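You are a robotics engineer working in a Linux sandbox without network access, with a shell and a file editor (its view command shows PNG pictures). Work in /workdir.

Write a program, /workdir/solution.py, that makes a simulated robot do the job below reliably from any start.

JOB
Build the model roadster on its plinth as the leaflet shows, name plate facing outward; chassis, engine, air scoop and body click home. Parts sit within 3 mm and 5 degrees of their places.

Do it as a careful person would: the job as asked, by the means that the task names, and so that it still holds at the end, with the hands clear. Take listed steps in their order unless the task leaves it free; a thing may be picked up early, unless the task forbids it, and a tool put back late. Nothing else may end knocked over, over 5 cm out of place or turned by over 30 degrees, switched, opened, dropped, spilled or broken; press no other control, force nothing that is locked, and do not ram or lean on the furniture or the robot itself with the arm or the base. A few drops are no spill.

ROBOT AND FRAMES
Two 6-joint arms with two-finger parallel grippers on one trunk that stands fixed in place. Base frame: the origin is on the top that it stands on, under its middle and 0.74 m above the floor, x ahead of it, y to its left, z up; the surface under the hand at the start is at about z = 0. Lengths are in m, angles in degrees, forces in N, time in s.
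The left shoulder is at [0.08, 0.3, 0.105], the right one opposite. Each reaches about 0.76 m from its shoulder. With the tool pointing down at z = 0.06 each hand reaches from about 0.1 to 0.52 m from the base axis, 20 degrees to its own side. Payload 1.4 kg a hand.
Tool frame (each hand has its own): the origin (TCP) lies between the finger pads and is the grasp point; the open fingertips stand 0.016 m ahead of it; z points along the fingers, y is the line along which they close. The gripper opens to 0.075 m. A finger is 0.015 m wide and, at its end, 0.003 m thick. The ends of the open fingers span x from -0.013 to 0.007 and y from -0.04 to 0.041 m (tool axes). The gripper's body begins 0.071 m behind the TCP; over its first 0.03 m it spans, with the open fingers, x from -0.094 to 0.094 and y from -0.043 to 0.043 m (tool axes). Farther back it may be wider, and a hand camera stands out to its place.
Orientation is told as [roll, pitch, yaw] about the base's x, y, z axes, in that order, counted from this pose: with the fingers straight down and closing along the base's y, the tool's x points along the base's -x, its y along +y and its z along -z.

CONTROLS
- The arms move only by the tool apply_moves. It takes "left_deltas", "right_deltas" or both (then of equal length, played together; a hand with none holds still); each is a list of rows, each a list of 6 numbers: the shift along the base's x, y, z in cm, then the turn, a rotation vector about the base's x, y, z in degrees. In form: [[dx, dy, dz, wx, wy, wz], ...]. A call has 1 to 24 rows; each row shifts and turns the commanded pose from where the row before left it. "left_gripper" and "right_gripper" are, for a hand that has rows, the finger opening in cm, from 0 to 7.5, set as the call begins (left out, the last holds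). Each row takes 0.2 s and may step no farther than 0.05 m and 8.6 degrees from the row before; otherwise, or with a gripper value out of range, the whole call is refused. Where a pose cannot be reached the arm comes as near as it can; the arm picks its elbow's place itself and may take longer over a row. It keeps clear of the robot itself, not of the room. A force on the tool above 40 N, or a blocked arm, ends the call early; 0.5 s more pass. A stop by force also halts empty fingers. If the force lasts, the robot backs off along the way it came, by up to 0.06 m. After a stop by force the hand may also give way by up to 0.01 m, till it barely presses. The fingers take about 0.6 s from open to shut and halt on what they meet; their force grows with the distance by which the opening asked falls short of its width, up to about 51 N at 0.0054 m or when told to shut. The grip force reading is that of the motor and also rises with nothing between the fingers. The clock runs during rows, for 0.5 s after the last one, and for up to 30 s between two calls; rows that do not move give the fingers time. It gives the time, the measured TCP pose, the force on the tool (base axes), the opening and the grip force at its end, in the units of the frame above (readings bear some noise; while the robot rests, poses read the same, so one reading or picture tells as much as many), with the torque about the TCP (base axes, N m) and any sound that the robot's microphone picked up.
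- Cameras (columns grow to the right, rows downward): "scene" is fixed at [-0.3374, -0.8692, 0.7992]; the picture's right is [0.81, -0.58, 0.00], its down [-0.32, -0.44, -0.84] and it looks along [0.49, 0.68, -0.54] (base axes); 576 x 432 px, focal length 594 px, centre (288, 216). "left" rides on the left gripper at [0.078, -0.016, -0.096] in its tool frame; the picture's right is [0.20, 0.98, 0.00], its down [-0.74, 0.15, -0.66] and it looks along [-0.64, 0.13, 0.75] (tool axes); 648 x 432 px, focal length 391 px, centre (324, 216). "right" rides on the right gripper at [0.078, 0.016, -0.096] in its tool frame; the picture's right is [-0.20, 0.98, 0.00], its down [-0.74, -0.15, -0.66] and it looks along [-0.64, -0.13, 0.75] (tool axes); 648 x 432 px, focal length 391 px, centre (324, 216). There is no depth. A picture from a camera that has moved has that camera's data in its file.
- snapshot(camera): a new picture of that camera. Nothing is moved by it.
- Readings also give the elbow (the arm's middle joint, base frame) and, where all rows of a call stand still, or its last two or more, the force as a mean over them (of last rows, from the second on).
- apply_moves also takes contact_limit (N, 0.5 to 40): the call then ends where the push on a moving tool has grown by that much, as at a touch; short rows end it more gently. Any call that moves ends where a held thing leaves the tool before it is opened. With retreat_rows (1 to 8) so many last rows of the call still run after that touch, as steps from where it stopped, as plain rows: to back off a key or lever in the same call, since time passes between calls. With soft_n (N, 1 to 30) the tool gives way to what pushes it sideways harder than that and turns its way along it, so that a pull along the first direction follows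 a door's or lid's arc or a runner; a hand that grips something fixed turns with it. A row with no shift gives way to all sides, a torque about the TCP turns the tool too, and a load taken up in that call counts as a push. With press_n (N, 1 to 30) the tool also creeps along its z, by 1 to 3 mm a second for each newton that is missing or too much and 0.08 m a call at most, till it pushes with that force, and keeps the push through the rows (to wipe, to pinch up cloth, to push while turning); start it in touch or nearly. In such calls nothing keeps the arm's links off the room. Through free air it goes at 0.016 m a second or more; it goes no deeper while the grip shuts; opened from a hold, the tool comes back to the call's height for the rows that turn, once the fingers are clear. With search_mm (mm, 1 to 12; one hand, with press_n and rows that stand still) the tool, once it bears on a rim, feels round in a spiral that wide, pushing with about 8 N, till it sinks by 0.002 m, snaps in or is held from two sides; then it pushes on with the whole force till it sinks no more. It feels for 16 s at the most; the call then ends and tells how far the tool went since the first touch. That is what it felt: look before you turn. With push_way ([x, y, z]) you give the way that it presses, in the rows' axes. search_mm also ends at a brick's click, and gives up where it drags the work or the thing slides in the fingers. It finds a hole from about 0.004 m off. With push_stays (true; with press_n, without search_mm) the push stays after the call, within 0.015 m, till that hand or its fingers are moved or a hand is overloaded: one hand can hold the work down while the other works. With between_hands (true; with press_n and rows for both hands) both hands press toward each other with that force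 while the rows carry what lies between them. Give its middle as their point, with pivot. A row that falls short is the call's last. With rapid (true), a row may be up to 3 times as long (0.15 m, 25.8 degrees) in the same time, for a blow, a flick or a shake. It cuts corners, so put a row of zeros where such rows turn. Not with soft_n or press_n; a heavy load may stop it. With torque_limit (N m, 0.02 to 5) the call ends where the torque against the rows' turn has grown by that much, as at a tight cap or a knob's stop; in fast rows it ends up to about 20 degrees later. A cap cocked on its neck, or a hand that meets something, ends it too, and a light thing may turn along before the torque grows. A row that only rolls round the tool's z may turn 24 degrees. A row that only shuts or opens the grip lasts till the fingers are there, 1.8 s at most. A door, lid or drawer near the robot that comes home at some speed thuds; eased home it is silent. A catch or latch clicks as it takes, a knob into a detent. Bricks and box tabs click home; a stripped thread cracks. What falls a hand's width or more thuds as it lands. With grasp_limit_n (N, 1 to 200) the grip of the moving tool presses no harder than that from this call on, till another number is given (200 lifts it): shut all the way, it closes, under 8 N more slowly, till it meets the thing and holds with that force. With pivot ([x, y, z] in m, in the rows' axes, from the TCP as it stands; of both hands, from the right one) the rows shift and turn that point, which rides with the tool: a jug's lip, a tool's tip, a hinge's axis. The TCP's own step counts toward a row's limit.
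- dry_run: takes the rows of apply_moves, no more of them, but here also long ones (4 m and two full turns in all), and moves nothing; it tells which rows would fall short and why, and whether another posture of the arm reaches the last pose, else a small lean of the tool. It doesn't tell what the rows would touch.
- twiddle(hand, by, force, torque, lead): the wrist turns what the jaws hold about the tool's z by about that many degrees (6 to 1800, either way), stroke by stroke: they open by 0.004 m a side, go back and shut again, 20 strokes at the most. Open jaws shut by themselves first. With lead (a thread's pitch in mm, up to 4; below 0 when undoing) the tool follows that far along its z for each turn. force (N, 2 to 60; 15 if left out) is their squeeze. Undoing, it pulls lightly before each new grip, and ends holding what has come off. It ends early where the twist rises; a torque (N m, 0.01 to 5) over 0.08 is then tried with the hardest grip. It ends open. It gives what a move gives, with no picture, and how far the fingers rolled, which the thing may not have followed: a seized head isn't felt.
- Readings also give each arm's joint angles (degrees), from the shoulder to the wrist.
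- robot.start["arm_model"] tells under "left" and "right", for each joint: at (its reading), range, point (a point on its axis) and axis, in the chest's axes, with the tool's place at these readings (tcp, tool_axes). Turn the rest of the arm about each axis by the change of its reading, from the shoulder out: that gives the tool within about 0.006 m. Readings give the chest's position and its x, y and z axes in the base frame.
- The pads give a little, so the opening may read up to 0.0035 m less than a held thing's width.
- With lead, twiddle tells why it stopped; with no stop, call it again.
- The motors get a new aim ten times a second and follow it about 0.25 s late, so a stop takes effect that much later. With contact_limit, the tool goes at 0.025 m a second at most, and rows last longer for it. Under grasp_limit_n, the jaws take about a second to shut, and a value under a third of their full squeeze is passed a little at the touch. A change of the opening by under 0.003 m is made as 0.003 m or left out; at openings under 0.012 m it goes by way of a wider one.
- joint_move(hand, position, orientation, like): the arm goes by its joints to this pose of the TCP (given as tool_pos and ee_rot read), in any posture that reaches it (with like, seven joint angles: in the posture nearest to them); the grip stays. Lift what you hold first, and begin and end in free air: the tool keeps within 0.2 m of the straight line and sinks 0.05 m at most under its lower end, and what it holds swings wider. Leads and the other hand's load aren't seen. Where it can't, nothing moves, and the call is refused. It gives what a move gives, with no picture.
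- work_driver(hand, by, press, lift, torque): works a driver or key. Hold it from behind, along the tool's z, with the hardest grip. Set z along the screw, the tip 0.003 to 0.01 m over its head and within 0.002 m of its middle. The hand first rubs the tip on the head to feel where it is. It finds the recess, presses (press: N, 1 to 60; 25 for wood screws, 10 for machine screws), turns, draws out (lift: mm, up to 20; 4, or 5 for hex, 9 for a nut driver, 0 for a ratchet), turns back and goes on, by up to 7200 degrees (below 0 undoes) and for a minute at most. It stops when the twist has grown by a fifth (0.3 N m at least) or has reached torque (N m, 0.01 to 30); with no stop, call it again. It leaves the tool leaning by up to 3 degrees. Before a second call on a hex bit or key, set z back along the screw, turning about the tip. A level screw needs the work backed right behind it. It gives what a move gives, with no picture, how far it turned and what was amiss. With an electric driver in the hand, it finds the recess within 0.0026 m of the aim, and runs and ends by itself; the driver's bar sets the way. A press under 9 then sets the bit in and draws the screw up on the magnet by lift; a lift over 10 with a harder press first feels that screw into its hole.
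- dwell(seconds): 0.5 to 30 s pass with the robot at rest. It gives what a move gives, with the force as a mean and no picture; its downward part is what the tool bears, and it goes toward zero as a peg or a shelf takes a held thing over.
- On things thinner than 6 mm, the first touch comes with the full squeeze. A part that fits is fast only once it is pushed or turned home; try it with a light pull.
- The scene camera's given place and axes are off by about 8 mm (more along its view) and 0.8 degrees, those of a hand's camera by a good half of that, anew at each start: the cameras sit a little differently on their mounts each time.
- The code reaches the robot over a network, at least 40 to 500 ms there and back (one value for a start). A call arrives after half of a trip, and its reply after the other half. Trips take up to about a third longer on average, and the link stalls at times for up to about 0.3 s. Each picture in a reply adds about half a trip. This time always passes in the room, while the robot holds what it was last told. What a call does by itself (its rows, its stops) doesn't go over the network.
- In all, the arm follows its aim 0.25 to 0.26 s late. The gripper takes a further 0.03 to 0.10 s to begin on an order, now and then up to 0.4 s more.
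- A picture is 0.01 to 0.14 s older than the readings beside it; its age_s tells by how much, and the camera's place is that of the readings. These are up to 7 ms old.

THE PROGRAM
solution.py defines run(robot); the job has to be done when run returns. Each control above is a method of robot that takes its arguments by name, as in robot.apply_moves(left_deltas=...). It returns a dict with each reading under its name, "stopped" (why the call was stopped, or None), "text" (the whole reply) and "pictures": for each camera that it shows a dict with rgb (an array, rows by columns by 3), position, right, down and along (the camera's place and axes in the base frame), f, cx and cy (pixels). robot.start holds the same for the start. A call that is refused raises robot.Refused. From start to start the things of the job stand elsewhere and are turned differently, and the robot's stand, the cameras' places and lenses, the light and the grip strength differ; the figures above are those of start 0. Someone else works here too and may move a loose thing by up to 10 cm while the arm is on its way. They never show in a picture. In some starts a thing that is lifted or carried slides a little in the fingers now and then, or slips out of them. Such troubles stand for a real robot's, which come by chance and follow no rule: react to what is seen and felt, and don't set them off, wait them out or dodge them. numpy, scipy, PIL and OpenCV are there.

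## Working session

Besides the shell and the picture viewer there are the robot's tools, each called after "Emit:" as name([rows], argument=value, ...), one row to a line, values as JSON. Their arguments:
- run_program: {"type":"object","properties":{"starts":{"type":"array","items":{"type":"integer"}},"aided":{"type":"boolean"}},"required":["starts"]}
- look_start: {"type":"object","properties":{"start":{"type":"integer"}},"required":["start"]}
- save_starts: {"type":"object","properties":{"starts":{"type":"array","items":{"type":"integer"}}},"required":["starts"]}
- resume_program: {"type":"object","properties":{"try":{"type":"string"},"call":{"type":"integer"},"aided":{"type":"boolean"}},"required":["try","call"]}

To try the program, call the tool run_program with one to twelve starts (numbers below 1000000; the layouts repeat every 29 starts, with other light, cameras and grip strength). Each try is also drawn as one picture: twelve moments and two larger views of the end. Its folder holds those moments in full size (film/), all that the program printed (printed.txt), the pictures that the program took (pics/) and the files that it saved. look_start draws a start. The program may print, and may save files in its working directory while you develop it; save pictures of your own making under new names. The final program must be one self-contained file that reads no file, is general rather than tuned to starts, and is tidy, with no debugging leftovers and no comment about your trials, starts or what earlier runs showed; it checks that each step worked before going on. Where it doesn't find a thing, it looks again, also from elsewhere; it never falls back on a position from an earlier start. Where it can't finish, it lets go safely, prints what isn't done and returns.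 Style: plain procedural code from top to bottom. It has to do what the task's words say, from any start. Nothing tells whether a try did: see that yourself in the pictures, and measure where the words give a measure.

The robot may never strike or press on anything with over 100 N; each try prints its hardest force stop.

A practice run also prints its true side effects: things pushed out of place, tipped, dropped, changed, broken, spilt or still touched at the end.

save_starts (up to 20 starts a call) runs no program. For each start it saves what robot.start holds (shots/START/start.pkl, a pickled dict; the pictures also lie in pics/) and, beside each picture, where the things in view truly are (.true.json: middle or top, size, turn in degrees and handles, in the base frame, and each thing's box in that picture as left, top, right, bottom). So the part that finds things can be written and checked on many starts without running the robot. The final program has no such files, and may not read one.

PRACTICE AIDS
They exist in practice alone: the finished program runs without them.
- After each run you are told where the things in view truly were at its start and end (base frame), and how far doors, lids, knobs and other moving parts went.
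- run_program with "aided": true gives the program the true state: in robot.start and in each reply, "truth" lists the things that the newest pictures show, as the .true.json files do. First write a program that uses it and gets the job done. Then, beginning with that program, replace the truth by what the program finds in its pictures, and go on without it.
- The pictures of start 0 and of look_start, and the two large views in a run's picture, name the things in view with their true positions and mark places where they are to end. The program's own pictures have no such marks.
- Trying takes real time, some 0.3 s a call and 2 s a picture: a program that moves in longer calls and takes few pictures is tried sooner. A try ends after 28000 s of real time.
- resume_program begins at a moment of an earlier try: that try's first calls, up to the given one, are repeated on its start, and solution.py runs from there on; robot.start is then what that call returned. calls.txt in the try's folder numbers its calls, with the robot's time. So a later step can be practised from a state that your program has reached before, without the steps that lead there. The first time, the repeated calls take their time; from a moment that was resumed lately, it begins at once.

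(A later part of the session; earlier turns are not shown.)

```bash
cd /workdir; wc -l src/*; cat src/90_work*
```

```text
   235 src/10_geom.py
   189 src/20_parts.py
   133 src/30_fit.py
   159 src/40_arm.py
   133 src/45_move.py
   110 src/50_see.py
   141 src/55_colour.py
   341 src/60_find.py
   266 src/70_plan.py
   202 src/80_look.py
   444 src/90_work.py
  2353 total


# ---------------------------------------------------------------- taking, carrying and fitting parts

SHEET = 0.005


def turned_weights(R, weights):
    """Weights given in the axes of R, in the outer axes."""
    return block_diag(R, R) @ weights @ block_diag(R, R).T


def carried(arm):
    """Bring the pose of the part in the hand up to date, and give it."""
    arm["load"]["pose"] = tool_now(arm) @ arm["held"]
    return arm["load"]["pose"]


def see_load(arm, leg, pictures, others=()):
    """Find in pictures how the part sits in the fingers, where it may have slid or turned. Tells whether it was seen.

    A sheet that is held by its faces shows only its edge to the hand's own camera, which tells nothing.
    The air scoop's mirror images pass for edges, so it takes more to believe that it has turned.
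    """
    thing, tool, alone = arm["load"], tool_now(arm), len(pictures) == 1
    if alone and leg["width"] < SHEET:
        return True
    pinch = tool @ pose(p=(0, 0, 0.016 - leg["bite"]))
    group = [(thing["model"], inv(pinch) @ tool @ arm["held"])]
    fits, swivel = [], 1.5 if alone and thing["kind"] == "air scoop" else 4
    for slid in (0, 3, 6, 9):
        weights = turned_weights(pinch[:3, :3], belief((2, 0.4, 0.25 if alone and not slid else 1.5), (0.7, swivel, 0.7)))
        for x, tilt in ((0, 0), (-3, 0), (3, 0), (0, -10), (0, 10), (0, -20), (0, 20)):
            begin = pinch @ pose(spin(1, tilt * DEG), (x * MM, 0, slid * MM))
            T, found, _ = fit(group, begin, pictures, others, weights, None, (3, 1.5, 1), 250)
            shift, angle = apart(T, pinch)
            fits.append((found - 0.05 * (slid > 0) - 0.008 * shift / MM - 0.016 * angle / DEG / swivel, found, T))
        _, found, T = max(fits, key=lambda option: option[0])
        if found > 0.7:
            break
    note("load", thing, pictures, T @ group[0][1], found, between(pinch, T) @ block_diag(pinch[:3, :3], pinch[:3, :3]), others, tool, arm["held"], leg["bite"])
    if found > 0.4:
        arm["held"] = inv(tool) @ T @ group[0][1]
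    carried(arm)
    return found > 0.4


def take(world, thing, leg):
    """Grip a part and lift it. Tells whether it is in the hand."""
    arm, grasp = leg["arm"], leg["grasp"]
    if not park(world, other_arm(world, arm)):
        return False
    if not travel(world, arm, angles_for(arm, backed(thing["pose"] @ grasp, STAND_OFF)), leg["wide"]):
        return False
    before = thing["pose"]
    if not refit(world, [thing], snap(arm), belief((2, 2, 0.4), (0.7, 0.7, 3)), 0.35 if thing["kind"] == "air scoop" else 0.45):
        return False
    tool = like(thing["model"], thing["pose"], before) @ grasp
    near = backed(tool, 0.014)
    if not (glide(arm, near, 0.008) and settle(arm, near) and glide(arm, tool) and settle(arm, tool, MM, 2)):
        arm["failures"].append((angles_for(arm, tool), 2))
        glide(arm, backed(tool_now(arm), STAND_OFF))
        return False
    miss = between(tool, tool_now(arm))[:3]
    if miss[2] > MM and np.linalg.norm(miss) > 2 * MM:  # a finger rests on something, which it would drag along
        settle(arm, shifted(tool, miss[2] * UP), MM, 2)
    taken = inv(tool_now(arm)) @ tool
    set_fingers(arm, 0)
    set_fingers(arm, 0)
    note("gripped", arm, leg, taken)
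    slip = between(np.eye(4), taken) * (1, 0, 1, 0, 1, 0)
    arm.update(load=thing, width=leg["width"], held=nudged(np.eye(4), slip) @ inv(grasp))
    for rise, step in ((0.015, 0.003), (0.02, 0.008)):
        if holding(arm):
            glide(arm, shifted(tool_now(arm), rise * UP), step)
    if not holding(arm):
        arm["failures"].append((angles_for(arm, tool), 1.5))
        let_go(world, arm, leg["wide"])
        return False
    see_load(arm, leg, [snap(arm)])
    return True


def let_go(world, arm, opening):
    """Open the fingers where they are and draw them away."""
    thing = arm["load"]
    thing["pose"] = lowered(thing["model"], carried(arm), relief(world["things"]))[0]
    arm["load"] = None
    drive(arm, [arm["angles"] + arm["bias"]])
    set_fingers(arm, opening)
    away = tool_now(arm)
    glide(arm, backed(away, 0.015))
    glide(arm, backed(away, STAND_OFF), 0.01)


def tool_for(arm, T):
    """The tool pose that brings the part in the hand to pose T."""
    return like(arm["load"]["model"], T, carried(arm)) @ inv(arm["held"])


def bring(world, arm, T):
    """Carry the part in the hand to pose T. Tells whether it got there."""
    return holding(arm) and travel(world, arm, angles_for(arm, T @ inv(arm["held"]))) and holding(arm)


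def take_in(world, leg, step, in_doubt):
    """Find the part in the hand and what it goes on anew, in doubt from two sides. Tells whether both were seen."""
    arm, site = leg["arm"], site_of(world, step)
    picture = snap(arm)
    seen = see_load(arm, leg, [picture])
    carried(arm)
    if not refit_site(world, step, picture):
        return False
    side = (in_doubt or not seen or leg["width"] < SHEET) and side_view(world, arm["load"], site)
    return bool(side) and see_load(arm, leg, [picture, side], bodies(site) + hand_of(arm)) or seen


def hover(world, leg, step, offset, in_doubt=False):
    """Hold the part so many mm off its place and look again. Tells whether it got there and all was seen."""
    arm = leg["arm"]
    there = settle(arm, tool_for(arm, place_for(world["things"], step) @ pose(p=np.multiply(offset, MM))), 1.5 * MM, 2)
    return there and holding(arm) and take_in(world, leg, step, in_doubt)


def shortfall(arm, goal):
    """The step from its goal to where the part in the hand is."""
    return between(goal, like(arm["load"]["model"], carried(arm), goal))


def thread(world, leg, step, stops):
    """Take the part in the hand down past its neighbours from stop to stop. Tells whether it got down without catching."""
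    arm = leg["arm"]
    for k, stop in enumerate(stops):
        if not hover(world, leg, step, stop):
            return False
        aim = place_for(world["things"], step) @ pose(p=np.multiply(stop, MM))
        if k > 0 and shortfall(arm, aim)[2] > 3 * MM:
            note("CAUGHT")
            return False
        if k + 1 < len(stops):
            settle(arm, tool_for(arm, aim), MM, 2)
    return True


def bear_down(arm, goal, force, sway=0, rock=0):
    """Press the part in the hand down in the bearing of its goal, swaying it by so many mm or rocking it by so many degrees.

    Gives its height over the goal, which counts as endless where it has slid off to one side.
    """
    model, here = arm["load"]["model"], carried(arm)
    goal_here = like(model, goal, here)
    here = pose(goal_here[:3, :3], np.r_[(goal_here if sway else here)[:2, 3], here[2, 3]])
    twist, hinge = min(sway * MM / model["radius"] / 4, 2.5 * DEG), unit(tool_now(arm)[:3, 1] * (1, 1, 0))
    moves = [np.r_[sway * MM * np.cos(a), sway * MM * np.sin(a), 0, rock * DEG * np.cos(a) * hinge + twist * np.sin(2 * a) * UP]
             for a in np.arange(11 if sway or rock else 0) * 45 * DEG + CHANCE.uniform(0, 2 * np.pi)]
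    push(arm, [nudged(here, move) @ inv(arm["held"]) for move in moves + [np.zeros(6)]], force, here[:3, 3])
    miss = shortfall(arm, goal)
    note("down", arm, miss, force, sway + rock * 100)
    return miss[2] if np.hypot(*miss[:2]) < 5 * MM else np.inf


def learn_from_touch(arm, rise):
    """A touch tells the part's height better than the camera does: move it so much higher along the line of sight."""
    ray = unit(middle_of(arm["load"]) - (tool_now(arm) @ arm["mount"])[:3, 3])
    arm["held"] = inv(tool_now(arm)) @ shifted(carried(arm), ray * rise / min(ray[2], -0.6))


def feel_in(arm, goal, depth, sure):
    """Lower the part in the hand and work it round until it has sunk into its socket. Gives its height over the goal."""
    high = first = bear_down(arm, goal, 3)
    if 0.6 * depth < high < depth + 0.004:
        learn_from_touch(arm, 0.7 * (depth - 0.5 * MM - high))
        first = shortfall(arm, goal)[2]
    for force, sway in ((3, 5), (2, 7), (2.5, 10)):
        sunk = high < sure or high < min(first - 0.003, 0.5 * depth)
        if holding(arm) and high < depth + 0.004 and not (sunk or arm["clicked"]):
            high = bear_down(arm, goal, force, sway)
    return high


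def click_home(arm, goal, pushes):
    """Press the part in the hand down harder and harder, by (force, degrees of rocking), until it clicks and stays so."""
    for force, rock in pushes:
        if arm["clicked"] or not holding(arm) or bear_down(arm, goal, force, 0, rock) == np.inf:
            break
        for eased in (0.55 * force, 0.2 * force) if arm["clicked"] else ():
            bear_down(arm, goal, eased)


def insert(world, leg, step, attempt):
    """Lower the part in the hand into its place and push it home. Tells whether it went home.

    By a steeply slanted hand a part is only set in; its click waits for the next grasp.
    """
    arm, goal, depth = leg["arm"], place_for(world["things"], step), step[3] * MM
    clicks = step[4] and (apart(leg["origin"], goal)[0] < 0.01 or tool_now(arm)[2, 2] < -np.cos(35 * DEG))
    deep = max(0.5 * depth + 0.6 * MM * step[4], 2.4 * MM)
    aim = shifted(goal, 0.8 * MM * np.sqrt(max(attempt - 1, 0)) * spin(2, attempt * 137 * DEG)[0])
    settle(arm, tool_for(arm, shifted(aim, (depth + 2.5 * MM) * UP)), 0.7 * MM)
    note("hover", shortfall(arm, goal))
    glide(arm, tool_for(arm, aim), 0.002)
    high = feel_in(arm, aim, depth, deep if step[4] else 1.6 * MM)
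    home = holding(arm) and high < deep
    if clicks and home:
        rock = min(4, 1.5 * MM / arm["load"]["model"]["radius"] / DEG)
        click_home(arm, goal, ((7, 0), (12, 0), (17, 0), (22, 0), (22, rock), (27, 0), (32, rock)))
    elif clicks:
        click_home(arm, goal, ((9, 0), (17, 0)) if attempt % 3 == 2 and high < depth + 0.004 else ())
    elif home:
        bear_down(arm, goal, 6)
        if (leg["width"] < SHEET or high > 1.6 * MM) and bear_down(arm, goal, 1) < deep and take_in(world, leg, step, True):
            goal = place_for(world["things"], step)
            home = bear_down(arm, goal, 6) < deep
    bear_down(arm, goal, 1)
    return arm["clicked"] or home and not clicks


def work_in(world, leg, step):
    """Insert the part in the hand, looking again after each miss. Tells whether it went home."""
    arm = leg["arm"]
    arm["clicked"] = False
    for attempt in range(8):
        if not hover(world, leg, step, (0, 0, step[3] + 5), attempt > 0):
            return False
        if insert(world, leg, step, attempt):
            return True
        high = shortfall(arm, place_for(world["things"], step))[2]
        glide(arm, shifted(tool_now(arm), max((step[3] + 5) * MM - high, 0.005) * UP))
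    return False


def ways_out(world, leg, places):
    """These poses and then, for as long as the part is still in the hand, lay-bys that it can be put down at."""
    yield from places
    arm, grasp = leg["arm"], inv(leg["arm"]["held"])
    spots = lay_bys(world, arm["load"])
    costs = reach_costs(arm, spots @ grasp)
    for k in np.argsort(costs)[:20]:
        if holding(arm) and costs[k] + stance(world, arm, arm["load"], spots[k], grasp, leg["width"], False)[0] < np.inf:
            yield spots[k]


def lay_down(world, leg, places):
    """Put the part in the hand down in the first of these poses that it can be brought to or, in a rack, be fitted into."""
    arm, thing = leg["arm"], leg["arm"]["load"]
    for T in ways_out(world, leg, places):
        racks = [rack for rack in RACKS if rack[0] == thing["kind"] and sits(world, dict(thing, pose=T), rack, 3)]
        if not bring(world, arm, shifted(T, 0.025 * UP)):
            continue
        if not racks:
            see_load(arm, leg, [snap(arm)])
            settle(arm, tool_for(arm, shifted(T, 0.01 * UP)))
            glide(arm, tool_for(arm, shifted(T, -0.0015 * UP)), 0.003)
        if not racks or work_in(world, leg, racks[0]):
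            break
    park(world, other_arm(world, arm))
    let_go(world, arm, leg["wide"])


def sits(world, thing, step, share=1.0):
    """Whether a part lies within this share of the play that its place allows."""
    off, angle = gap_between(thing["model"], thing["pose"], place_for(world["things"], step))
    return off < 2.5 * MM * share and angle < 4.4 * DEG * share


def in_place(world, thing, step, picture):
    """Whether a part sits in its place, going by this picture and in doubt by two more."""
    model, plinth, views = thing["model"], world["plinth"], []
    while picture:
        refit_site(world, step, picture)
        views.append((picture, inv(plinth["pose"]) @ picture["pose"]))
        goal, pictures = place_for(world["things"], step), [dict(view, pose=plinth["pose"] @ L) for view, L in views]
        begins = [goal, shifted(goal, (step[3] - 1) * MM * UP)]
        begins += [goal @ pose(spin(axis, tilt * DEG), 0.002 * UP) for axis in (0, 1) for tilt in both(7)]
        fits = [fit([(model, np.eye(4))], T, pictures, bodies(car_of(world), [thing]), belief(2, 4), None, (3, 1.5, 1), 300)
                for T in begins]
        thing["pose"], found, _ = max(fits, key=lambda option: option[1] + 0.04 * (option is fits[0]))
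        note("check", world, thing, pictures, goal, [f[1] for f in fits])
        if found > 0.5 and sits(world, thing, step, (0.75, 0.85, 1)[len(views) - 1]):
            return True
        picture = len(views) < 3 and look_at(world, thing, pictures)
    return False


def mount(world, thing, leg, step):
    """Fit the part in the hand to the car. Tells whether it sits in its place."""
    arm, (kind, _, place, depth, clicks) = leg["arm"], step
    aside = {"seat": (0, 4 * np.sign(place[1])), "body": (-4, 0)}.get(kind)
    stops = [(*aside, high) for high in (46, 30, depth + 6)] if aside else [(0, 0, depth + 20)]
    if bring(world, arm, shifted(leg["target"], place_for(world["things"], step)[:3, :3] @ stops[0] * MM)):
        home = any(thread(world, leg, step, stops) for _ in range(3)) and work_in(world, leg, step)
        park(world, other_arm(world, arm))
        if home:
            let_go(world, arm, leg["loose"])
            return arm["clicked"] if clicks else in_place(world, thing, step, snap(arm))
        if holding(arm):
            arm["failures"].append((arm["angles"], 2))
            glide(arm, shifted(tool_now(arm), (stops[0][2] * MM - shortfall(arm, place_for(world["things"], step))[2]) * UP))
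            for _ in range(3):
                glide(arm, shifted(tool_now(arm), 0.02 * UP), 0.01)
    lay_down(world, leg, [leg["origin"]])
    survey_again(world)
    return False


def locate(world, step):
    """A loose part for this step, looked at from near by; None if there is none to be seen."""
    for round_ in range(5):
        if round_:
            survey_again(world)
        loose = [thing for thing in world["things"] if thing["kind"] == step[0] and not thing["built"]]
        for thing in sorted(loose, key=lambda thing: apart(thing["pose"], place_for(world["things"], step))[0]):
            if inspect(world, thing):
                world["in_vain"] = []
                return thing
            world["in_vain"].append(middle_of(thing))
    return None


def work_on(world, thing, step):
    """Carry a part to its place, or to a lay-by on the way there. Tells whether it now sits in its place."""
    if not step[4] and sits(world, thing, step):
        return True
    place = place_for(world["things"], step)
    if step[4] and gap_between(thing["model"], thing["pose"], place)[0] < 3.5 * MM:  # so low it can only stand in its socket
        thing["pose"] = place
    goals = place @ thing["model"]["alike"]
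    leg = plan(world, thing, goals, True) or plan(world, thing, goals, True)
    leg = leg or plan(world, thing, tipping_poses(world, thing), False)
    note("plan", thing, leg)
    if leg is None:
        survey_again(world)
    elif take(world, thing, leg):
        if leg["final"]:
            return mount(world, thing, leg, step)
        lay_down(world, leg, [leg["target"], leg["origin"]])
    return False


def steps_left(world):
    return [step for step in STEPS if all(thing["built"] != step for thing in world["things"])]


def slip_of(world, axle):
    """How far an axle on the plinth has slid along itself, going by pictures from three sides."""
    rest, pictures = [thing for thing in car_of(world) if "axle" not in thing["kind"]], []
    for _ in range(5):
        if len(pictures) < 3 and (picture := side_view(world, axle, rest, pictures)):
            pictures.append(picture)
    home = place_for(world["things"], axle["built"])
    weights = turned_weights(home[:3, :3], belief((0.3, 5, 0.3), 0.3))
    fits = [fit([(axle["model"], np.eye(4))], home @ pose(p=(0, y * MM, 0)), pictures, bodies(rest), weights, None, (2, 1), 300)
            for y in range(-6, 7, 2)]
    T, found, _ = max(fits, key=lambda option: option[1])
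    axle["pose"] = T if found > 0.45 else axle["pose"]
    note("slip", axle, pictures, bodies(rest), [(round(f[1], 2), round((inv(home) @ f[0])[1, 3] / MM, 1)) for f in fits])
    return (inv(home) @ axle["pose"])[1, 3]


def plan_push(world, axle, slip):
    """The arm and the tool poses with which shut fingers come down beside an axle's outer wheel and push it back; or None."""
    home, (radius, face, _), tip = place_for(world["things"], axle["built"]), axle["model"]["half"], (0, 0, 0.016)
    out = np.sign(slip) * home[:3, 1]
    fingers = carry_each(pose(POSTURES, radius / 3 * UP), finger_points(0) - tip)
    beside = np.linalg.norm(np.cross(fingers, out), axis=-1) < radius + 0.002
    flank = np.where(beside, -fingers @ out, 0).max(1)
    ends = pose(POSTURES, home[:3, 3] + radius / 3 * UP + (face + flank[:, None]) * out - POSTURES @ tip)
    paths = np.array([shifted(ends, (abs(slip) + 0.008) * away * out + high * UP) for away, high in ((1, 0.03), (1, 0), (0, 0))])
    costs = np.array([reach_costs(arm, paths).max(0) + flank / (2 * MM) for arm in world["arms"]])
    for a, k in zip(*np.unravel_index(np.argsort(costs, None)[:100], costs.shape)):
        arm, path = world["arms"][a], paths[:, k]
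        if np.isfinite(costs[a, k]) and room(world, arm, angles_for(arm, path), 0, bodies(world["things"], [axle])).min() > 0.007:
            return arm, path
    return None


def push_wheel(world, axle, arm, path):
    """Take shut fingers along a wheel's push, lined up by their own camera, and back the way they came."""
    over, path = angles_for(arm, path[0]), inv(world["plinth"]["pose"]) @ path
    if park(world, other_arm(world, arm)) and travel(world, arm, over, 0) and refit_site(world, axle["built"], snap(arm)):
        above, beside, end = world["plinth"]["pose"] @ path
        if settle(arm, beside) and glide(arm, nudged(end, 0.15 * between(end, beside)), 0.002):
            settle(arm, end, 0.5 * MM, 1)
            note("pushed", arm["hand"], np.round(end[:3, 2], 2), between(end, tool_now(arm)) / MM)
        glide(arm, beside)
        glide(arm, above)
    arm["failures"].append((over, 1))


def centre_axle(world, axle):
    """Push an axle that has slid along itself back to the middle, looking again after each push."""
    slip = slip_of(world, axle)
    for _ in range(5):
        way = abs(slip) > 1.6 * MM and plan_push(world, axle, slip)
        if not way:
            break
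        push_wheel(world, axle, *way)
        slip = slip_of(world, axle)


def check_car(world):
    """Centre the axles and look again at the parts that merely sit on the car; any that has come off is loose again."""
    for thing in car_of(world)[1:]:
        if "axle" in thing["kind"]:
            centre_axle(world, thing)
    for thing in car_of(world)[1:]:
        step = thing["built"]
        picture = not step[4] and "axle" not in step[0] and look_at(world, thing)
        if picture and in_place(world, thing, step, picture):
            thing["pose"] = place_for(world["things"], step)
        elif picture:
            thing["built"] = None
            note("OFF", step[0])


def build_car(world):
    """Take the leaflet's steps in their order, for as long as the next one can be done."""
    tries = dict.fromkeys(STEPS, 0)
    while steps_left(world):
        step = steps_left(world)[0]
        tries[step] += 1
        thing = locate(world, step) if tries[step] <= 16 else None
        if thing is None:
            break
        if work_on(world, thing, step):
            thing.update(pose=place_for(world["things"], step), built=step)
            note("DONE", step[0])
            for arm in world["arms"]:
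                arm["failures"] = []
        if [left[0] for left in steps_left(world)[:1]] in ([], ["body"]):
            check_car(world)


def run(robot):
    world = first_survey(robot)
    if world is None:
        print("Nothing done: the plinth and the parts boards were not found.")
        return
    build_car(world)
    for arm in world["arms"]:
        park(world, arm)
    done = [thing["built"] for thing in car_of(world)[1:] if sits(world, thing, thing["built"], 1.2)]
    left = [step[0] for step in STEPS if step not in done]
    print("Not done: " + ", ".join(left) if left else "The roadster is built.")
```

View /workdir/runs/041_start175/film.png

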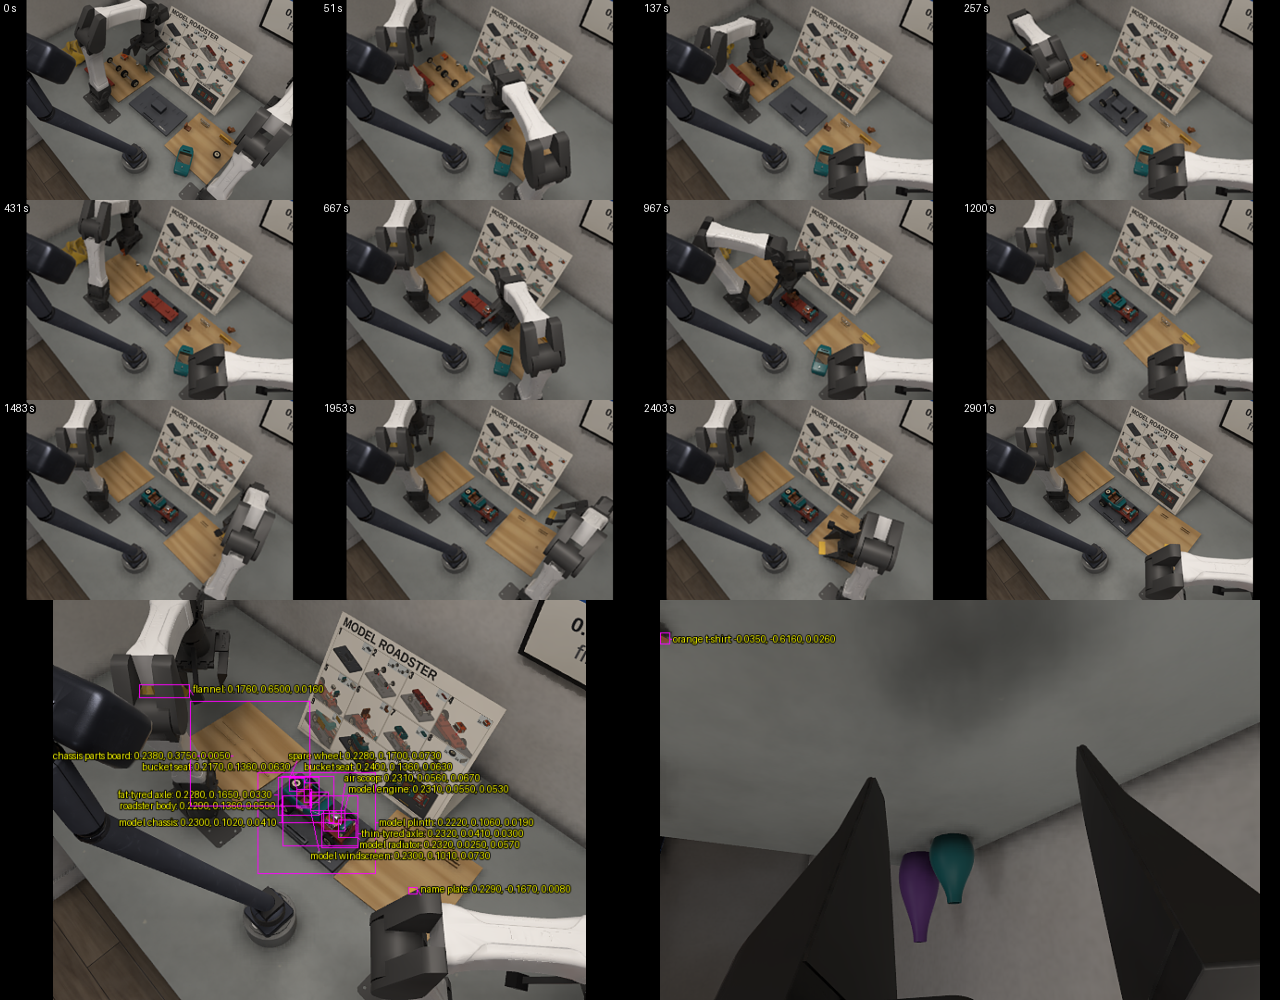

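```bash
cd /workdir; cat dev/replay.py; echo ------; cat dev/track.py; echo -----; ls runs/041_start175/pics | tail -200 | grep png | tr '\n' ' '; ls shots | tr '\n' ' '
```

```text
exec(open("/workdir/dev/lib.py").read())
class FR:
    pass
def replay(run):
    rd=rundir(run);st=pickle.load(open(f"/workdir/shots/{rd.split('start')[-1]}/start.pkl",'rb'))
    r=FR();r.start=st;arms=[new_arm(r,h) for h in SIDES]
    fs=[f for f in sorted(glob.glob(rd+'/pics/*.png'),key=lambda f:int(os.path.basename(f).split('_')[0])) if 'scene' not in f][2:]
    def get(f,opening=.075):
        a=arms[f.endswith('right.png')];j=json.load(open(f[:-3]+'json'));rgb=cv2.imread(f)[:,:,::-1].copy()
        ang=solve(a['side'],camera_pose(j)@inv(a['read_mount']))
        p=dict(arm=a,angles=ang,opening=opening,rgb=rgb,f=j['f'],centre=np.array([j['cx'],j['cy']])-.5,pose=tool_at(a,ang)@a['mount'],tone=cv2.GaussianBlur(TONES[rgb],(0,0),.6),cam=a['hand'],name=os.path.basename(f))
        if opening is None:
            own=dict(p,pose=a['mount'],free=np.ones(rgb.shape[:2],bool));own['free'][300:]=False;sc=[]
            os_=np.arange(0,76,1.5)*MM
            for o in os_:
                F=fingers_at(np.eye(4),o);w=[]
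                for m,T in F:
                    i=outline(own,m,T,F,150);w+=list(match_edges(own,carry(T,m['edge'][i]),m['way'][i],2)[1])
                sc.append(np.mean(w))
            p['opening']=os_[np.argmax(sc)]
        p['free']=beside_gripper(p);return p
    pics=[get(f) for f in fs[:16]]
    for a in arms:
        own=[p for p in pics if p['arm'] is a];find_mount(a,own);find_grey(a,own)
    floors=find_floors(arms,pics,1) or find_floors(arms,pics,-1)
    world=dict(arms=arms,things=floors,plinth=floors[2],in_vain=[])
    for a in arms: a['angles']=mirrored(a,PARK)
    return world,fs[16:],get
------
exec(open("/workdir/dev/replay.py").read())
run=sys.argv[1]
w,fs,get=replay(run);P=w['plinth']['pose'];print(P[:3,3]/MM,heading(P)/DEG)
if len(sys.argv)>2:
    n0,x,y,a=map(float,sys.argv[2:6]);fs=[f for f in fs if int(os.path.basename(f).split('_')[0])>n0];P=pose(spin(2,a*DEG),(x*MM,y*MM,0))
L=[pose(p=np.array(s[2][:3])*MM) for s in STEPS];lost=True
for f in fs:
    p=get(f,None)
    if in_view(p,carry(P,KIT['plinth']['spot'][:200])).mean()<.2: continue
    best=None
    for k in (3,5,9):
        group=[(KIT['plinth'],np.eye(4))]+[(KIT[s[0]],l) for s,l in list(zip(STEPS,L))[2:k]]
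        G=[(x,y) for x in (-8,-4,0,4,8) for y in (-8,-4,0,4,8)] if lost else ((0,0),(3,0),(-3,0),(0,3),(0,-3))
        fits=[fit(group,shifted(P,(x*MM,y*MM,0)),[p],(),belief((8 if lost else 3,8 if lost else 3,1),(.5,.5,1.5)),P,(4,2,1),150) for x,y in G]
        T,fo,_=max(fits,key=lambda o:o[1])
        if best is None or fo>best[1]: best=(T,fo,group)
    T,fo,group=best
    if fo<.45: print(p['name'],'--',round(fo,2));continue
    if fo>.55: P=levelled(T);lost=False
    out=[]
    for k in (0,1):
        m=KIT[STEPS[k][0]];oth=[(a,T@b) for a,b in group]
        fits=[fit([(m,np.eye(4))],T@L[k]@pose(p=(0,y*MM,0)),[p],oth,turned_weights(T[:3,:3],belief((.3,5,.3),.3)),None,(2,1),300) for y in (-6,-3,0,3,6)]
        A,fa,fm=max(fits,key=lambda o:o[1]);n=len(outline(p,m,A,oth+[(m,A)],300))
        out.append(f"{(inv(T)@A)[1,3]/MM:5.1f} ({fa:.2f},{n:3d})" if fa>.5 and n>20 else ' '*16)
    print(p['name'].ljust(14),len(group),round(fo,2),round(p['opening']/MM),'rear',out[0],'front',out[1],(T[:2,3]/MM).round(),flush=True)
-----
476_right.png 481_left.png 485_right.png 489_left.png 499_left.png 504_left.png 508_left.png 511_left.png 513_left.png 526_left.png 530_left.png 534_left.png 537_left.png 541_right.png 543_right.png 546_left.png 549_right.png 551_right.png 553_right.png 557_left.png 559_left.png 561_left.png 565_right.png 568_right.png 573_left.png 584_left.png 589_left.png 592_left.png 595_left.png 597_left.png 615_right.png 620_left.png 624_right.png 628_left.png 637_left.png 641_left.png 644_left.png 658_left.png 660_left.png 662_left.png 665_right.png 669_left.png 672_left.png 682_left.png 685_left.png 687_right.png 689_left.png 691_right.png 699_left.png 701_right.png 710_left.png 713_right.png 717_left.png 721_right.png 723_right.png 732_right.png 734_right.png 742_right.png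 744_right.png 746_right.png 749_right.png 762_right.png 774_right.png 784_right.png 786_right.png 790_left.png 794_right.png 805_right.png 816_right.png 826_right.png 828_right.png 832_left.png 836_right.png 846_right.png 850_left.png 854_right.png 857_right.png 865_right.png 867_right.png 870_right.png 874_right.png 886_right.png 888_right.png 890_right.png 893_right.png 905_right.png 916_right.png 927_right.png 929_right.png 932_right.png 934_right.png 945_right.png 950_right.png 953_right.png 963_right.png 965_right.png 968_right.png 971_right.png 985_right.png 996_right.png 0 1 10 101 102 104 105 11 112 116 117 118 119 12 120 121 122 123 124 125 126 127 128 129 13 130 131 132 133 134 135 136 137 138 139 14 140 141 142 143 144 145 146 147 15 150 16 163 167 17 170 18 19 2 20 21 22 23 24 25 26 27 28 29 3 30 31 34 35 36 37 4 40 42 43 44 45 47 48 49 5 51 52 53 55 56 57 6 65 7 8 80 87 88 89 9 91 93 95 99 
```

```bash
cd /workdir; cat src/70_plan.py; cat src/20_parts.py | sed -n 95,189p
```

```text
# ---------------------------------------------------------------- room and routes

PARK = (45, -15, 20, -25, 0, 0)
STAND_OFF = 0.04
REGRASP = 5.0


def gaps(things, points, most):
    """How far points are at least from the table and these things, up to a most."""
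    flat = points.reshape(-1, 3)
    gap = np.minimum(flat[:, 2], most)
    for model, T in nearby(things, flat.mean(0), np.linalg.norm(np.ptp(flat, axis=0)) + most):
        local = (flat - T[:3, 3]) @ T[:3, :3]
        near = np.flatnonzero((np.abs(local - model["middle"]) - model["half"]).max(1) < gap)
        for some in np.array_split(near, 1 + len(near) // 5000) if len(near) else ():
            gap[some] = np.minimum(gap[some], depth_in(model, np.float32(local[some]))[:, ~model["hole"]].min(1))
    return gap.reshape(points.shape[:-1])


def other_arm(world, arm):
    return next(other for other in world["arms"] if other is not arm)


def room(world, arm, angles, opening, things, now=False):
    """For each row of joint angles the least gap between the arm and all else.

    That is as things are now, or else with an empty hand and the other arm parked.
    """
    points = finger_points(opening)
    if now and arm["load"]:
        points = np.vstack([points, carry(arm["held"], arm["load"]["model"]["feet"])])
    middles, radii = whole_arm(arm, angles, opening)
    other = other_arm(world, arm)
    theirs, their_radii = whole_arm(other, other["angles"] if now else mirrored(other, PARK), other["opening"])
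    spare = [gaps(things, carry_each(tool_at(arm, angles), points), 0.02),
             gaps(things, middles[:, :21], 0.08) - radii[:21] - np.repeat([0.002, 0.008], [10, 11]),
             (cdist(middles.reshape(-1, 3), theirs) - their_radii).min(1).reshape(len(angles), -1) - radii - 0.025]
    return np.min([gap.min(1) for gap in spare] + [own_room(arm, angles, opening)], 0)


def route(world, arm, goal, opening, strays):
    """Joint angles that lead freely from where the arm is to a goal, or None. Strays are stops picked by chance near each end."""
    things, begin = bodies(world["things"], [arm["load"]]), arm["angles"]
    ends = room(world, arm, np.array([begin, goal]), opening, things, True)

    def raised(angles, by):
        return (angles + np.radians([0, -by, 0.2 * by, 0.4 * by, 0, 0])).clip(LOWEST + 2 * DEG, HIGHEST - 2 * DEG)

    def lifted(angles, by):
        return angles_for(arm, shifted(tool_at(arm, angles), by * UP))

    def tucked(angles, lean):
        return np.r_[angles[0], np.radians([lean, 5 - lean, -25, 0]), angles[5]]

    def free(a, b):
        count = int(np.abs((b - a) * (0.5, 0.5, 0.4, 0.25, 0.2, 0.1)).sum() / 0.008) + 2
        stops = np.linspace(a, b, count)
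        places = tool_at(arm, stops)[:, :3, 3]
        needed = np.min([gap - 0.002 + 0.15 * np.linalg.norm(places - tool_at(arm, end)[:3, 3], axis=1)
                         for gap, end in zip(ends, (begin, goal))], 0).clip(None, 0.016)
        return all((room(world, arm, stops[k::4], opening, things, True) > needed[k::4]).all() for k in range(min(4, count)))

    stops = [begin, goal] + [f(end, by) for end in (begin, goal) for f, amounts in
                             ((lifted, (0.04, 0.09)), (raised, (10, 25)), (tucked, (-15, -40))) for by in amounts]
    stops += [CHANCE.normal(end, spread * DEG) for end in (begin, goal) for spread in np.linspace(4, 30, strays)]
    stops = np.array([stop for k, stop in enumerate(stops) if k < 2 or leeway(stop) > 1])
    stops = stops[room(world, arm, stops, opening, things, True) > min(*ends, 0.016) - 0.002]
    lengths = cdist(*[stops * (1, 1, 1, 0.6, 0.5, 0.3)] * 2) + 0.15
    tested = set()
    while True:
        before = dijkstra(lengths, indices=0, return_predecessors=True)[1]
        if before[1] < 0:
            return None
        chain = [1]
        while chain[0]:
            chain.insert(0, before[chain[0]])
        for leg in zip(chain, chain[1:]):
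            if leg not in tested and not free(*stops[list(leg)]):
                lengths[leg] = np.inf
                break
            tested.add(leg)
        else:
            return stops[chain]


def travel(world, arm, goal, opening=None, strays=40):
    """Go to joint angles by a free route. Tells whether the arm got there.

    The fingers take a new opening as the arm sets off or, if they lack the room to open there, at the goal.
    """
    if leeway(goal) < 0:
        return False
    span = arm["opening"] if opening is None else opening
    if span > arm["opening"] + 0.003 and room(world, arm, arm["angles"][None], span, bodies(world["things"]), True)[0] < 0.012:
        return travel(world, arm, goal, None, strays) and set_fingers(arm, opening)
    way = route(world, arm, goal, span, 0)
    way = route(world, arm, goal, span, strays) if way is None and strays else way
    if way is not None and drive(arm, [stop + arm["bias"] for stop in way[1:] for _ in range(2)], opening):
        learn_bias(arm, way[-2])
        return True
    if not arm["load"] or holding(arm):
        arm["failures"].append((goal, 4))
    return False


def park(world, arm):
    goal = mirrored(arm, PARK)
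    return np.abs(arm["angles"] - goal).max() < 3 * DEG or travel(world, arm, goal)


def backed(tool, by):
    return tool @ pose(p=(0, 0, -by))


def posture_costs(arm, angles):
    """What speaks against these joint angles: limits nearby, little reach left, and postures that have failed."""
    spare, angles = leeway(angles), np.nan_to_num(angles)
    reach_left = 0.516 * (1 - np.cos((angles[..., 2] + np.arctan2(0.245, 0.06)) / 2))
    costs = np.where(spare > 3, ((14 - spare).clip(0) / 6) ** 2 + ((0.035 - reach_left).clip(0) / 0.015) ** 4, np.inf)
    for failed, cost in arm["failures"]:
        costs = costs + cost * (np.abs(angles - failed).max(-1) < 12 * DEG)
    return costs


# ---------------------------------------------------------------- choosing grasps

def grasps_of(kind):
    """All tool poses, in the part's frame, that grip it cleanly, with their widths, bites and costs."""
    model, grasps = KIT[kind], []
    rolls = model["alike"][: 1 if model["round"] is None else 24]
    if "grasps" not in model:
        for point, axis, width, bite, cost in GRIPS[kind]:
            for flip in (1, -1)[: 2 if model["round"] != 2 else 1]:
                y = flip * np.eye(3)[axis]
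                for z in spin(axis, np.arange(48) * 7.5 * DEG)[:, :, (axis + 1) % 3]:
                    tool = pose(np.c_[np.cross(y, z), y, z], np.multiply(point, MM)) @ pose(p=(0, 0, (bite - 16) * MM))
                    fingers = np.vstack([carry(backed(tool, by), finger_points((width + 2) * MM)) for by in (0, 0.008, 0.016)])
                    if depth_in(model, fingers)[:, ~model["hole"]].min() > 0.3 * MM:
                        grasps += [(S @ tool, width * MM, bite * MM, cost) for S in rolls]
        model["grasps"] = tuple(map(np.array, zip(*grasps)))
    return model["grasps"]


def reach_costs(arm, tools):
    """What speaks against tool poses, as far as that is told without regard to other things."""
    costs = np.full(tools.shape[:-2], np.inf, np.float32)
    hull = np.array([(-0.094, 0, -0.052), (-0.096, 0, -0.085), (0.1, 0, -0.1), (0.006, 0, 0.016), (-0.004, 0, 0.016)])
    lowest = (tools[..., 2, :3] @ hull.T).min(-1) + tools[..., 2, 3]
    index = np.nonzero((tools[..., 2, 2] < -0.42) & (lowest > 0.5 * MM))
    tools = tools[index]
    tilt, glance = np.arccos(-tools[:, 2, 2].clip(-1, 1)), np.arccos((tools[:, 2, :3] @ (0.6, 0, -0.8)).clip(-1, 1))
    costs[index] = (tilt / (32 * DEG)) ** 2 + (glance / (70 * DEG)) ** 4 + posture_costs(arm, angles_for(arm, tools))
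    return costs


def stance(world, arm, thing, T, grasp, width, built):
    """Cost of taking or leaving a part at pose T by this grasp, and how wide the fingers open for it."""
    tool = T @ grasp
    things = bodies(world["things"], [thing])
    axles = bodies([other for other in world["things"] if other["built"] and "axle" in other["kind"]])
    things += [(model, at @ pose(p=(0, by, 0))) for model, at in axles for by in both(0.005)]  # a brushed wheel would slide
    coming = angles_for(arm, np.array([backed(tool, by) for by in np.linspace(0, STAND_OFF, 5)]))
    rise = 0.046 if built and thing["kind"] in ("seat", "body") else 0.03
    rising = angles_for(arm, shifted(tool, np.linspace(0, rise, 4)[:, None] * UP))
    cost = posture_costs(arm, np.vstack([coming, rising])).max() / 2
    if not np.isfinite(cost):
        return np.inf, width
    cost += (max(0.025 - own_room(arm, coming, 0.075).min(), 0) / 0.012) ** 2
    lifting = room(world, arm, rising, width, things).min()
    options = []
    for slack, worry in ((0.003, 0), (0.005, 0)) if built else ((0.01, 0), (0.007, 0.3), (0.0045, 1.2), (0.003, 3)):
        opening = min(max(width + 2 * slack, 0.014), 0.075)
        gap = min(lifting, room(world, arm, coming, opening, things).min())
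        options.append((worry + (max(0.004 - gap, 0) / 0.002) ** 2 if gap > 0.6 * MM else np.inf, -opening))
    return cost + min(options)[0], -min(options)[1]


def lay_bys(world, thing):
    """Poses in which the part could be put down for another grasp."""
    model, others = thing["model"], [other for other in world["things"] if other is not thing]
    heights, clutter = relief(others), relief(others, True)
    clutter[:, :240], clutter[:, 960:] = [np.where(part > 0, part, 1) for part in (clutter[:, :240], clutter[:, 960:])]
    rough = cv2.morphologyEx(clutter, cv2.MORPH_GRADIENT, np.ones((17, 17), np.uint8)) + (clutter > 0.008)
    sheet = thing["kind"] in ("windscreen", "name plate")
    rests = model["rests"][int(sheet):]
    rests = np.array([R for k, R in enumerate(rests) if k == 0 or R[2] @ thing["pose"][2, :3] > 0.9 or np.abs(R[2]).max() > 0.99])
    count = 8000
    turns = spin(2, CHANCE.uniform(0, 2 * np.pi, count)) @ rests[CHANCE.integers(-len(rests), len(rests), count).clip(0)]
    places = CHANCE.uniform((0.15, -0.38, 0), (0.46, 0.38, 0), (count, 3))
    poses = pose(turns, places - turns @ model["middle"])
    level = np.concatenate([height_at(rough, carry_each(some, model["feet"])).max(1) < MM for some in np.split(poses, 8)])
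    poses = lowered(model, poses[level][:700], heights)[0]
    return np.concatenate([poses, np.reshape(poses_of(thing["kind"], RACKS, others) if sheet else [], (-1, 4, 4))])


def tipping_poses(world, thing):
    """Poses at lay-bys from which the part, once let go, falls onto another side than now."""
    model, spots = thing["model"], lay_bys(world, thing)
    turns = Rotation.random(len(spots), CHANCE).as_matrix()
    poses = pose(turns, carry_each(spots, model["middle"]) - turns @ model["middle"])
    return lowered(model, poses[turns[:, 2] @ thing["pose"][2, :3] < 0.6], relief(world["things"]))[0]


def cheapest_way(costs, goals):
    """From costs for each pose, arm and grasp, the cheapest way's cost and its stances, each (pose, arm, grasp).

    The first pose is where the part lies, then come its goals, then lay-bys.
    """
    onward, target = costs[1:goals].min(0), costs[1:goals].argmin(0) + 1
    legs = [(target, None)]
    for _ in range(3 if len(costs) > goals else 0):
        through = (costs[goals:] + onward).reshape(len(costs) - goals, -1)
        ways = costs[goals:] + (through.min(1) + REGRASP)[:, None, None]
        better = ways.min(0) < onward
        onward, target = np.where(better, ways.min(0), onward), np.where(better, ways.argmin(0) + goals, target)
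        legs.append((target, through.argmin(1)))
    total = costs[0] + onward
    stances, state, (a, g) = [], 0, np.unravel_index(total.argmin(), total.shape)
    for target, taken in legs[::-1]:
        stances += [(state, a, g), (target[a, g], a, g)]
        state = target[a, g]
        if state < goals:
            return total.min(), stances
        a, g = np.unravel_index(taken[state - goals], total.shape)


def plan(world, thing, goals, final):
    """The next carry of a part: straight to one of its goals, or to a lay-by on the way. None if there is no way.

    Of goals that are not final the most upright is best. Room is checked only along the cheapest way,
    and with each round what is unchecked counts as dearer.
    """
    arms, (grasps, widths, bites, dislikes) = world["arms"], grasps_of(thing["kind"])

    def costs_at(poses):
        return np.array([[reach_costs(arm, T @ grasps) for arm in arms] for T in poses]) + np.float32(dislikes / 2)

    states = np.concatenate([[thing["pose"]], goals])
    costs, count, at_goal = costs_at(states), len(states), goals[:, None] @ grasps if final else None
    costs[1:] += 0 if final else 10 * (1 - goals[:, 2, 2, None, None])
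    openings, spots = np.zeros_like(costs), lay_bys(world, thing) if final else []
    for round_ in range(400):
        cost, stances = cheapest_way(costs + np.float32(0.02 * round_) * (openings == 0), count)
        if len(spots) and cost > costs[0].min() + costs[1:].min() + REGRASP + 1.5:
            more = costs_at(spots)
            states, costs = np.concatenate([states, spots]), np.concatenate([costs, more])
            openings, spots = np.concatenate([openings, np.zeros_like(more)]), []
        elif not np.isfinite(cost):
            break
        elif all(openings[key] for key in stances):
            (_, a, g), (state, _, _) = stances[:2]
            return {"arm": arms[a], "grasp": grasps[g], "width": widths[g], "bite": bites[g], "final": final and state < count,
                    "origin": states[0], "target": states[state], "wide": openings[stances[0]], "loose": openings[stances[1]]}
        else:
            for state, a, g in (key for key in stances if not openings[key]):
                near, built = np.flatnonzero(np.isfinite(costs[state, a])), final and 0 < state < count
                for h in near[np.argsort(np.abs(grasps[near] - grasps[g]).sum((1, 2)))[:6]]:
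                    if not openings[state, a, h]:
                        twins = built and np.abs(at_goal - at_goal[state - 1, h]).max((2, 3)) < 1e-6
                        same, k = np.nonzero(twins) if built else (state - 1, h)
                        extra, opening = stance(world, arms[a], thing, states[state], grasps[h], widths[h], built)
                        costs[same + 1, a, k] += extra
                        openings[same + 1, a, k] = opening
    return None


def coach_board_shape():
    rails = [block(around(x, half), around(78.3 + s * 4.6, 1.9), (6, 13)) for x, half in ((-55.3, 17), (50, 20)) for s in (-1, 1)]
    stand = lathe([(6, 4), (10.3, 4)], 2, (65, 5, 0), 8)
    return [(box, "wood", "sharp") for box in [block(both(110), both(110), (0, 6))] + rails] + [(stand, "wood", "smooth")]


def leaflet_shape():
    sheet = block((0, 1), both(210), (0, 297)) @ spin(1, LEAN).T
    return [(np.vstack([sheet, block((192, 193), both(210), (0, 1))]), "paper", "sharp")]


# Sections of a finger from its tip back: z, x of the near and the far edge, and the thickness at each.
FINGER = ((16, 5.3, -3.8, 2.8, 2.9), (14, 6.3, -6, 3.4, 2.1), (6, 7, -14.6, 4.5, 2.7), (-6, 6.8, -25, 6.7, 4.7),
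          (-14, 7.2, -32, 8.5, 6.8), (-24, 7.1, -42, 13, 10.2), (-34, 7.1, -53.7, 17.1, 13.7),
          (-44, 7.3, -72.7, 21.2, 16.6), (-52, 6.5, -93, 25.1, 18.9), (-70, 6.5, -93, 25.1, 18.9))


def finger_shape(s):
    rings = [np.array([(near, 0.035 * (16 - z), z), (far, 0.035 * (16 - z), z), (near, a, z), (far, b, z)]) * (1, s, 1)
             for z, near, far, a, b in FINGER]
    return [(np.vstack(pair), "black", "smooth") for pair in zip(rings, rings[1:])]


def resting_ways(model):
    """Turns that lay the model on each of the faces it can rest on, the upright one first."""
    planes = facets(model["corners"])[0]
    reach = model["corners"] - model["weight"]
    ways = [np.eye(3)]
    for normal in planes[:, :3]:
        R = Rotation.align_vectors([-UP], [normal])[0].as_matrix()
        tipped = spin(2, np.arange(12) * 30 * DEG) @ (np.sin(11 * DEG), 0, -np.cos(11 * DEG)) @ R
        steady = (reach @ tipped.T).max(0).min() > (reach @ normal).max()
        if steady and all((model["alike"][:, :3, :3] @ normal @ -way[2]).max() < 0.95 for way in ways):
            ways.append(R)
    return np.array(ways)


def kit_item(shape, spacing=1.0, half_turns=(), round_axis=None):
    """Model of a thing. It looks the same after half a turn about the given axes, and after any about its round axis."""
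    model = build(shape, spacing)
    turns = np.array([np.eye(3)] + [spin(axis, np.pi) for axis in half_turns])
    if round_axis is not None:
        turns = (turns[:, None] @ spin(round_axis, np.arange(24) * 15 * DEG)).reshape(-1, 3, 3)
    model["alike"] = pose(turns, model["middle"] - turns @ model["middle"])
    model["round"], model["weight"] = round_axis, model["spot"].mean(0)
    model["feet"] = np.vstack([model["corners"][:: 1 + len(model["corners"]) // 100], model["spot"][:120]])
    model["rests"] = resting_ways(model)
    return model


KIT = {"plinth": kit_item(plinth_shape(), 2), "leaflet": kit_item(leaflet_shape(), 5),
       "chassis board": kit_item(chassis_board_shape(), 3), "coach board": kit_item(coach_board_shape(), 3),
       "chassis": kit_item(chassis_shape(), 1.3), "body": kit_item(body_shape(), 1.2),
       "rear axle": kit_item(axle_shape(19, 14), 1, [2], 1), "front axle": kit_item(axle_shape(16, 8), 1, [2], 1),
       "engine": kit_item(engine_shape(), 0.8), "radiator": kit_item(radiator_shape(), 0.8),
       "name plate": kit_item(plate_shape()), "spare wheel": kit_item(spare_shape(), 0.8, [0], 2),
       "seat": kit_item(seat_shape(), 0.8), "windscreen": kit_item(windscreen_shape(), 1, [2]),
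       "air scoop": kit_item(scoop_shape(), 0.6)}
FINGERS = {s: build(finger_shape(s), 1.5) for s in (-1, 1)}
PALM = build([(block((-94, 12), both(43), (-170, -71)), "black", "sharp")], 10)
FLOORS = ("chassis board", "coach board", "plinth")

# Where the fingers take each part: the point between them, the axis along which they close, the width there,
# how far their tips reach beyond that point, and a cost.
GRIPS = {"rear axle": [((0, 0, 0), 0, 6, 6, 0)], "front axle": [((0, 0, 0), 0, 6, 6, 0)],
         "chassis": [((0, 0, 8), 1, 49.8, 5, 0), ((0, 0, 10), 1, 49.8, 3.5, 1),
                     ((22, 0, 8), 1, 49.8, 5, 1.5), ((-22, 0, 9), 1, 49.8, 5, 1.5)],
         "engine": [((0, 0, 12), 1, 35.6, 5.5, 0), ((1.6, 0, 10), 0, 35, 4, 0.5)],
         "radiator": [((0.3, 0, 21), 0, 11.4, 6, 0), ((0, 0, 24.5), 1, 30, 3.5, 0.7), ((0, 0, 15), 2, 30, 3, 2),
                      ((0, 0, 23.5), 1, 30, 1, 2.5), ((0, 7, 15), 2, 30, 3, 3), ((0, -7, 15), 2, 30, 3, 3),
                      ((0, 0, 15), 2, 30, -1, 5)],
         "air scoop": [((0, 0, 9), 1, 13.8, 3.7, 0), ((0.2, 0, 9), 0, 22.2, 3.7, 0.5), ((0, 0, 7.5), 2, 15, 4, 1)],
         "seat": [((-13.2, 0, 22), 0, 7, 6, 0), ((-13.2, 0, 24), 1, 19.6, 5, 1), ((-13.2, 0, 27), 1, 19.6, 2, 1.5),
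                  ((0, 0, 6), 1, 20, 3.5, 0.7), ((3, 0, 5), 2, 9.9, 4, 1)],
         "body": [((-4, 0, 14), 1, 57.6, 6, 0), ((8, 0, 15), 1, 57.6, 5, 0.7)],
         "spare wheel": [((0, 0, 5.5), 1, 30, 3, 0), ((0, 0, 6), 1, 30, 1.5, 1.5)],
         "windscreen": [((0, 0, 21), 0, 3.8, 6, 0), ((0, 0, 21), 1, 48, 4, 1.5), ((0, 0, 26), 1, 48, 0, 3),
                        ((0, 0, 23), 1, 48, -1, 4), ((0, 0, 23), 1, 48, -2.5, 5)],
         "name plate": [((0, 0, 18), 1, 4, 6, 0), ((0, 0, 18), 0, 54, 4, 1.5), ((0, 0, 23), 0, 54, 0, 3),
                        ((0, 0, 20), 0, 54, -1, 4), ((0, 0, 20), 0, 54, -2.5, 5)]}

# The leaflet's steps: the part, the floor that it goes on, its place and turn there, the depth of its socket,
# and whether it clicks. The racks on the coach board are told in the same way.
STEPS = (("rear axle", "plinth", (-58, 0, 33, 0), 3, False), ("front axle", "plinth", (66, 0, 30, 0), 3, False),
         ("chassis", "plinth", (4, 0, 28.4, 0), 10, True), ("engine", "plinth", (50, 0, 42.3, 0), 7, True),
         ("radiator", "plinth", (81.1, 0, 42.3, 0), 7.5, False), ("air scoop", "plinth", (50, 0, 59.1, 0), 5, True),
         ("seat", "plinth", (-26, 11.5, 47.4, 0), 6, False), ("seat", "plinth", (-26, -11.5, 47.4, 0), 6, False),
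         ("body", "plinth", (-24, 0, 42.3, 0), 5, True), ("spare wheel", "plinth", (-63.3, 0, 68.3, 0), 7, False),
         ("windscreen", "plinth", (5.6, 0, 59.3, 0), 8.5, False), ("name plate", "plinth", (0, -66, 13.4, 0), 8.5, False))
RACKS = (("spare wheel", "coach board", (65, 5, 10.5, 0), 5.5, False),
         ("windscreen", "coach board", (-55.5, 78.3, 6, -90), 7, False),
         ("name plate", "coach board", (49.7, 78.3, 5.5, 0), 7, False),
         ("name plate", "coach board", (49.7, 78.3, 5.5, 180), 7, False))
```

```bash
cd /workdir; awk '$2>1330 && $2<1420' runs/041_start175/calls.txt | head -5; python - <<'E'
import glob,os,cv2,numpy as np
fs=sorted([f for f in glob.glob('runs/041_start175/pics/*.png') if 'scene' not in f],key=lambda f:int(os.path.basename(f).split('_')[0]))
fs=[f for f in fs if int(os.path.basename(f).split('_')[0])>=715]
print(len(fs))
T={int(l.split()[0]):l.split()[1] for l in open('runs/041_start175/calls.txt') if l[0].isdigit() or l.strip()[0].isdigit()}
for k in range(0,len(fs),36):
    ims=[]
    for f in fs[k:k+36]:
        n=int(os.path.basename(f).split('_')[0])
        im=cv2.resize(cv2.imread(f),(324,216),interpolation=cv2.INTER_AREA);cv2.putText(im,os.path.basename(f)[:-4]+' '+T.get(n,''),(3,14),0,.5,(0,255,255),1);ims.append(im)
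    ims+=[np.zeros_like(ims[0])]*(-len(ims)%6)
    cv2.imwrite(f'/tmp/m{k//36}.jpg',np.vstack([np.hstack(ims[i:i+6]) for i in range(0,len(ims),6)]))
E
ls /tmp/m?.jpg
```

```text
616 1335.9 s apply_moves
617 1336.1 s snapshot
618 1337.9 s apply_moves
619 1338.8 s apply_moves
620 1339.8 s apply_moves
103
/tmp/m0.jpg
/tmp/m1.jpg
/tmp/m2.jpg
```

Emit:
save_starts(starts=[175])

```text
shots/175: start.pkl, pics/000_scene.true.json, pics/000_right.true.json, pics/000_left.true.json
```

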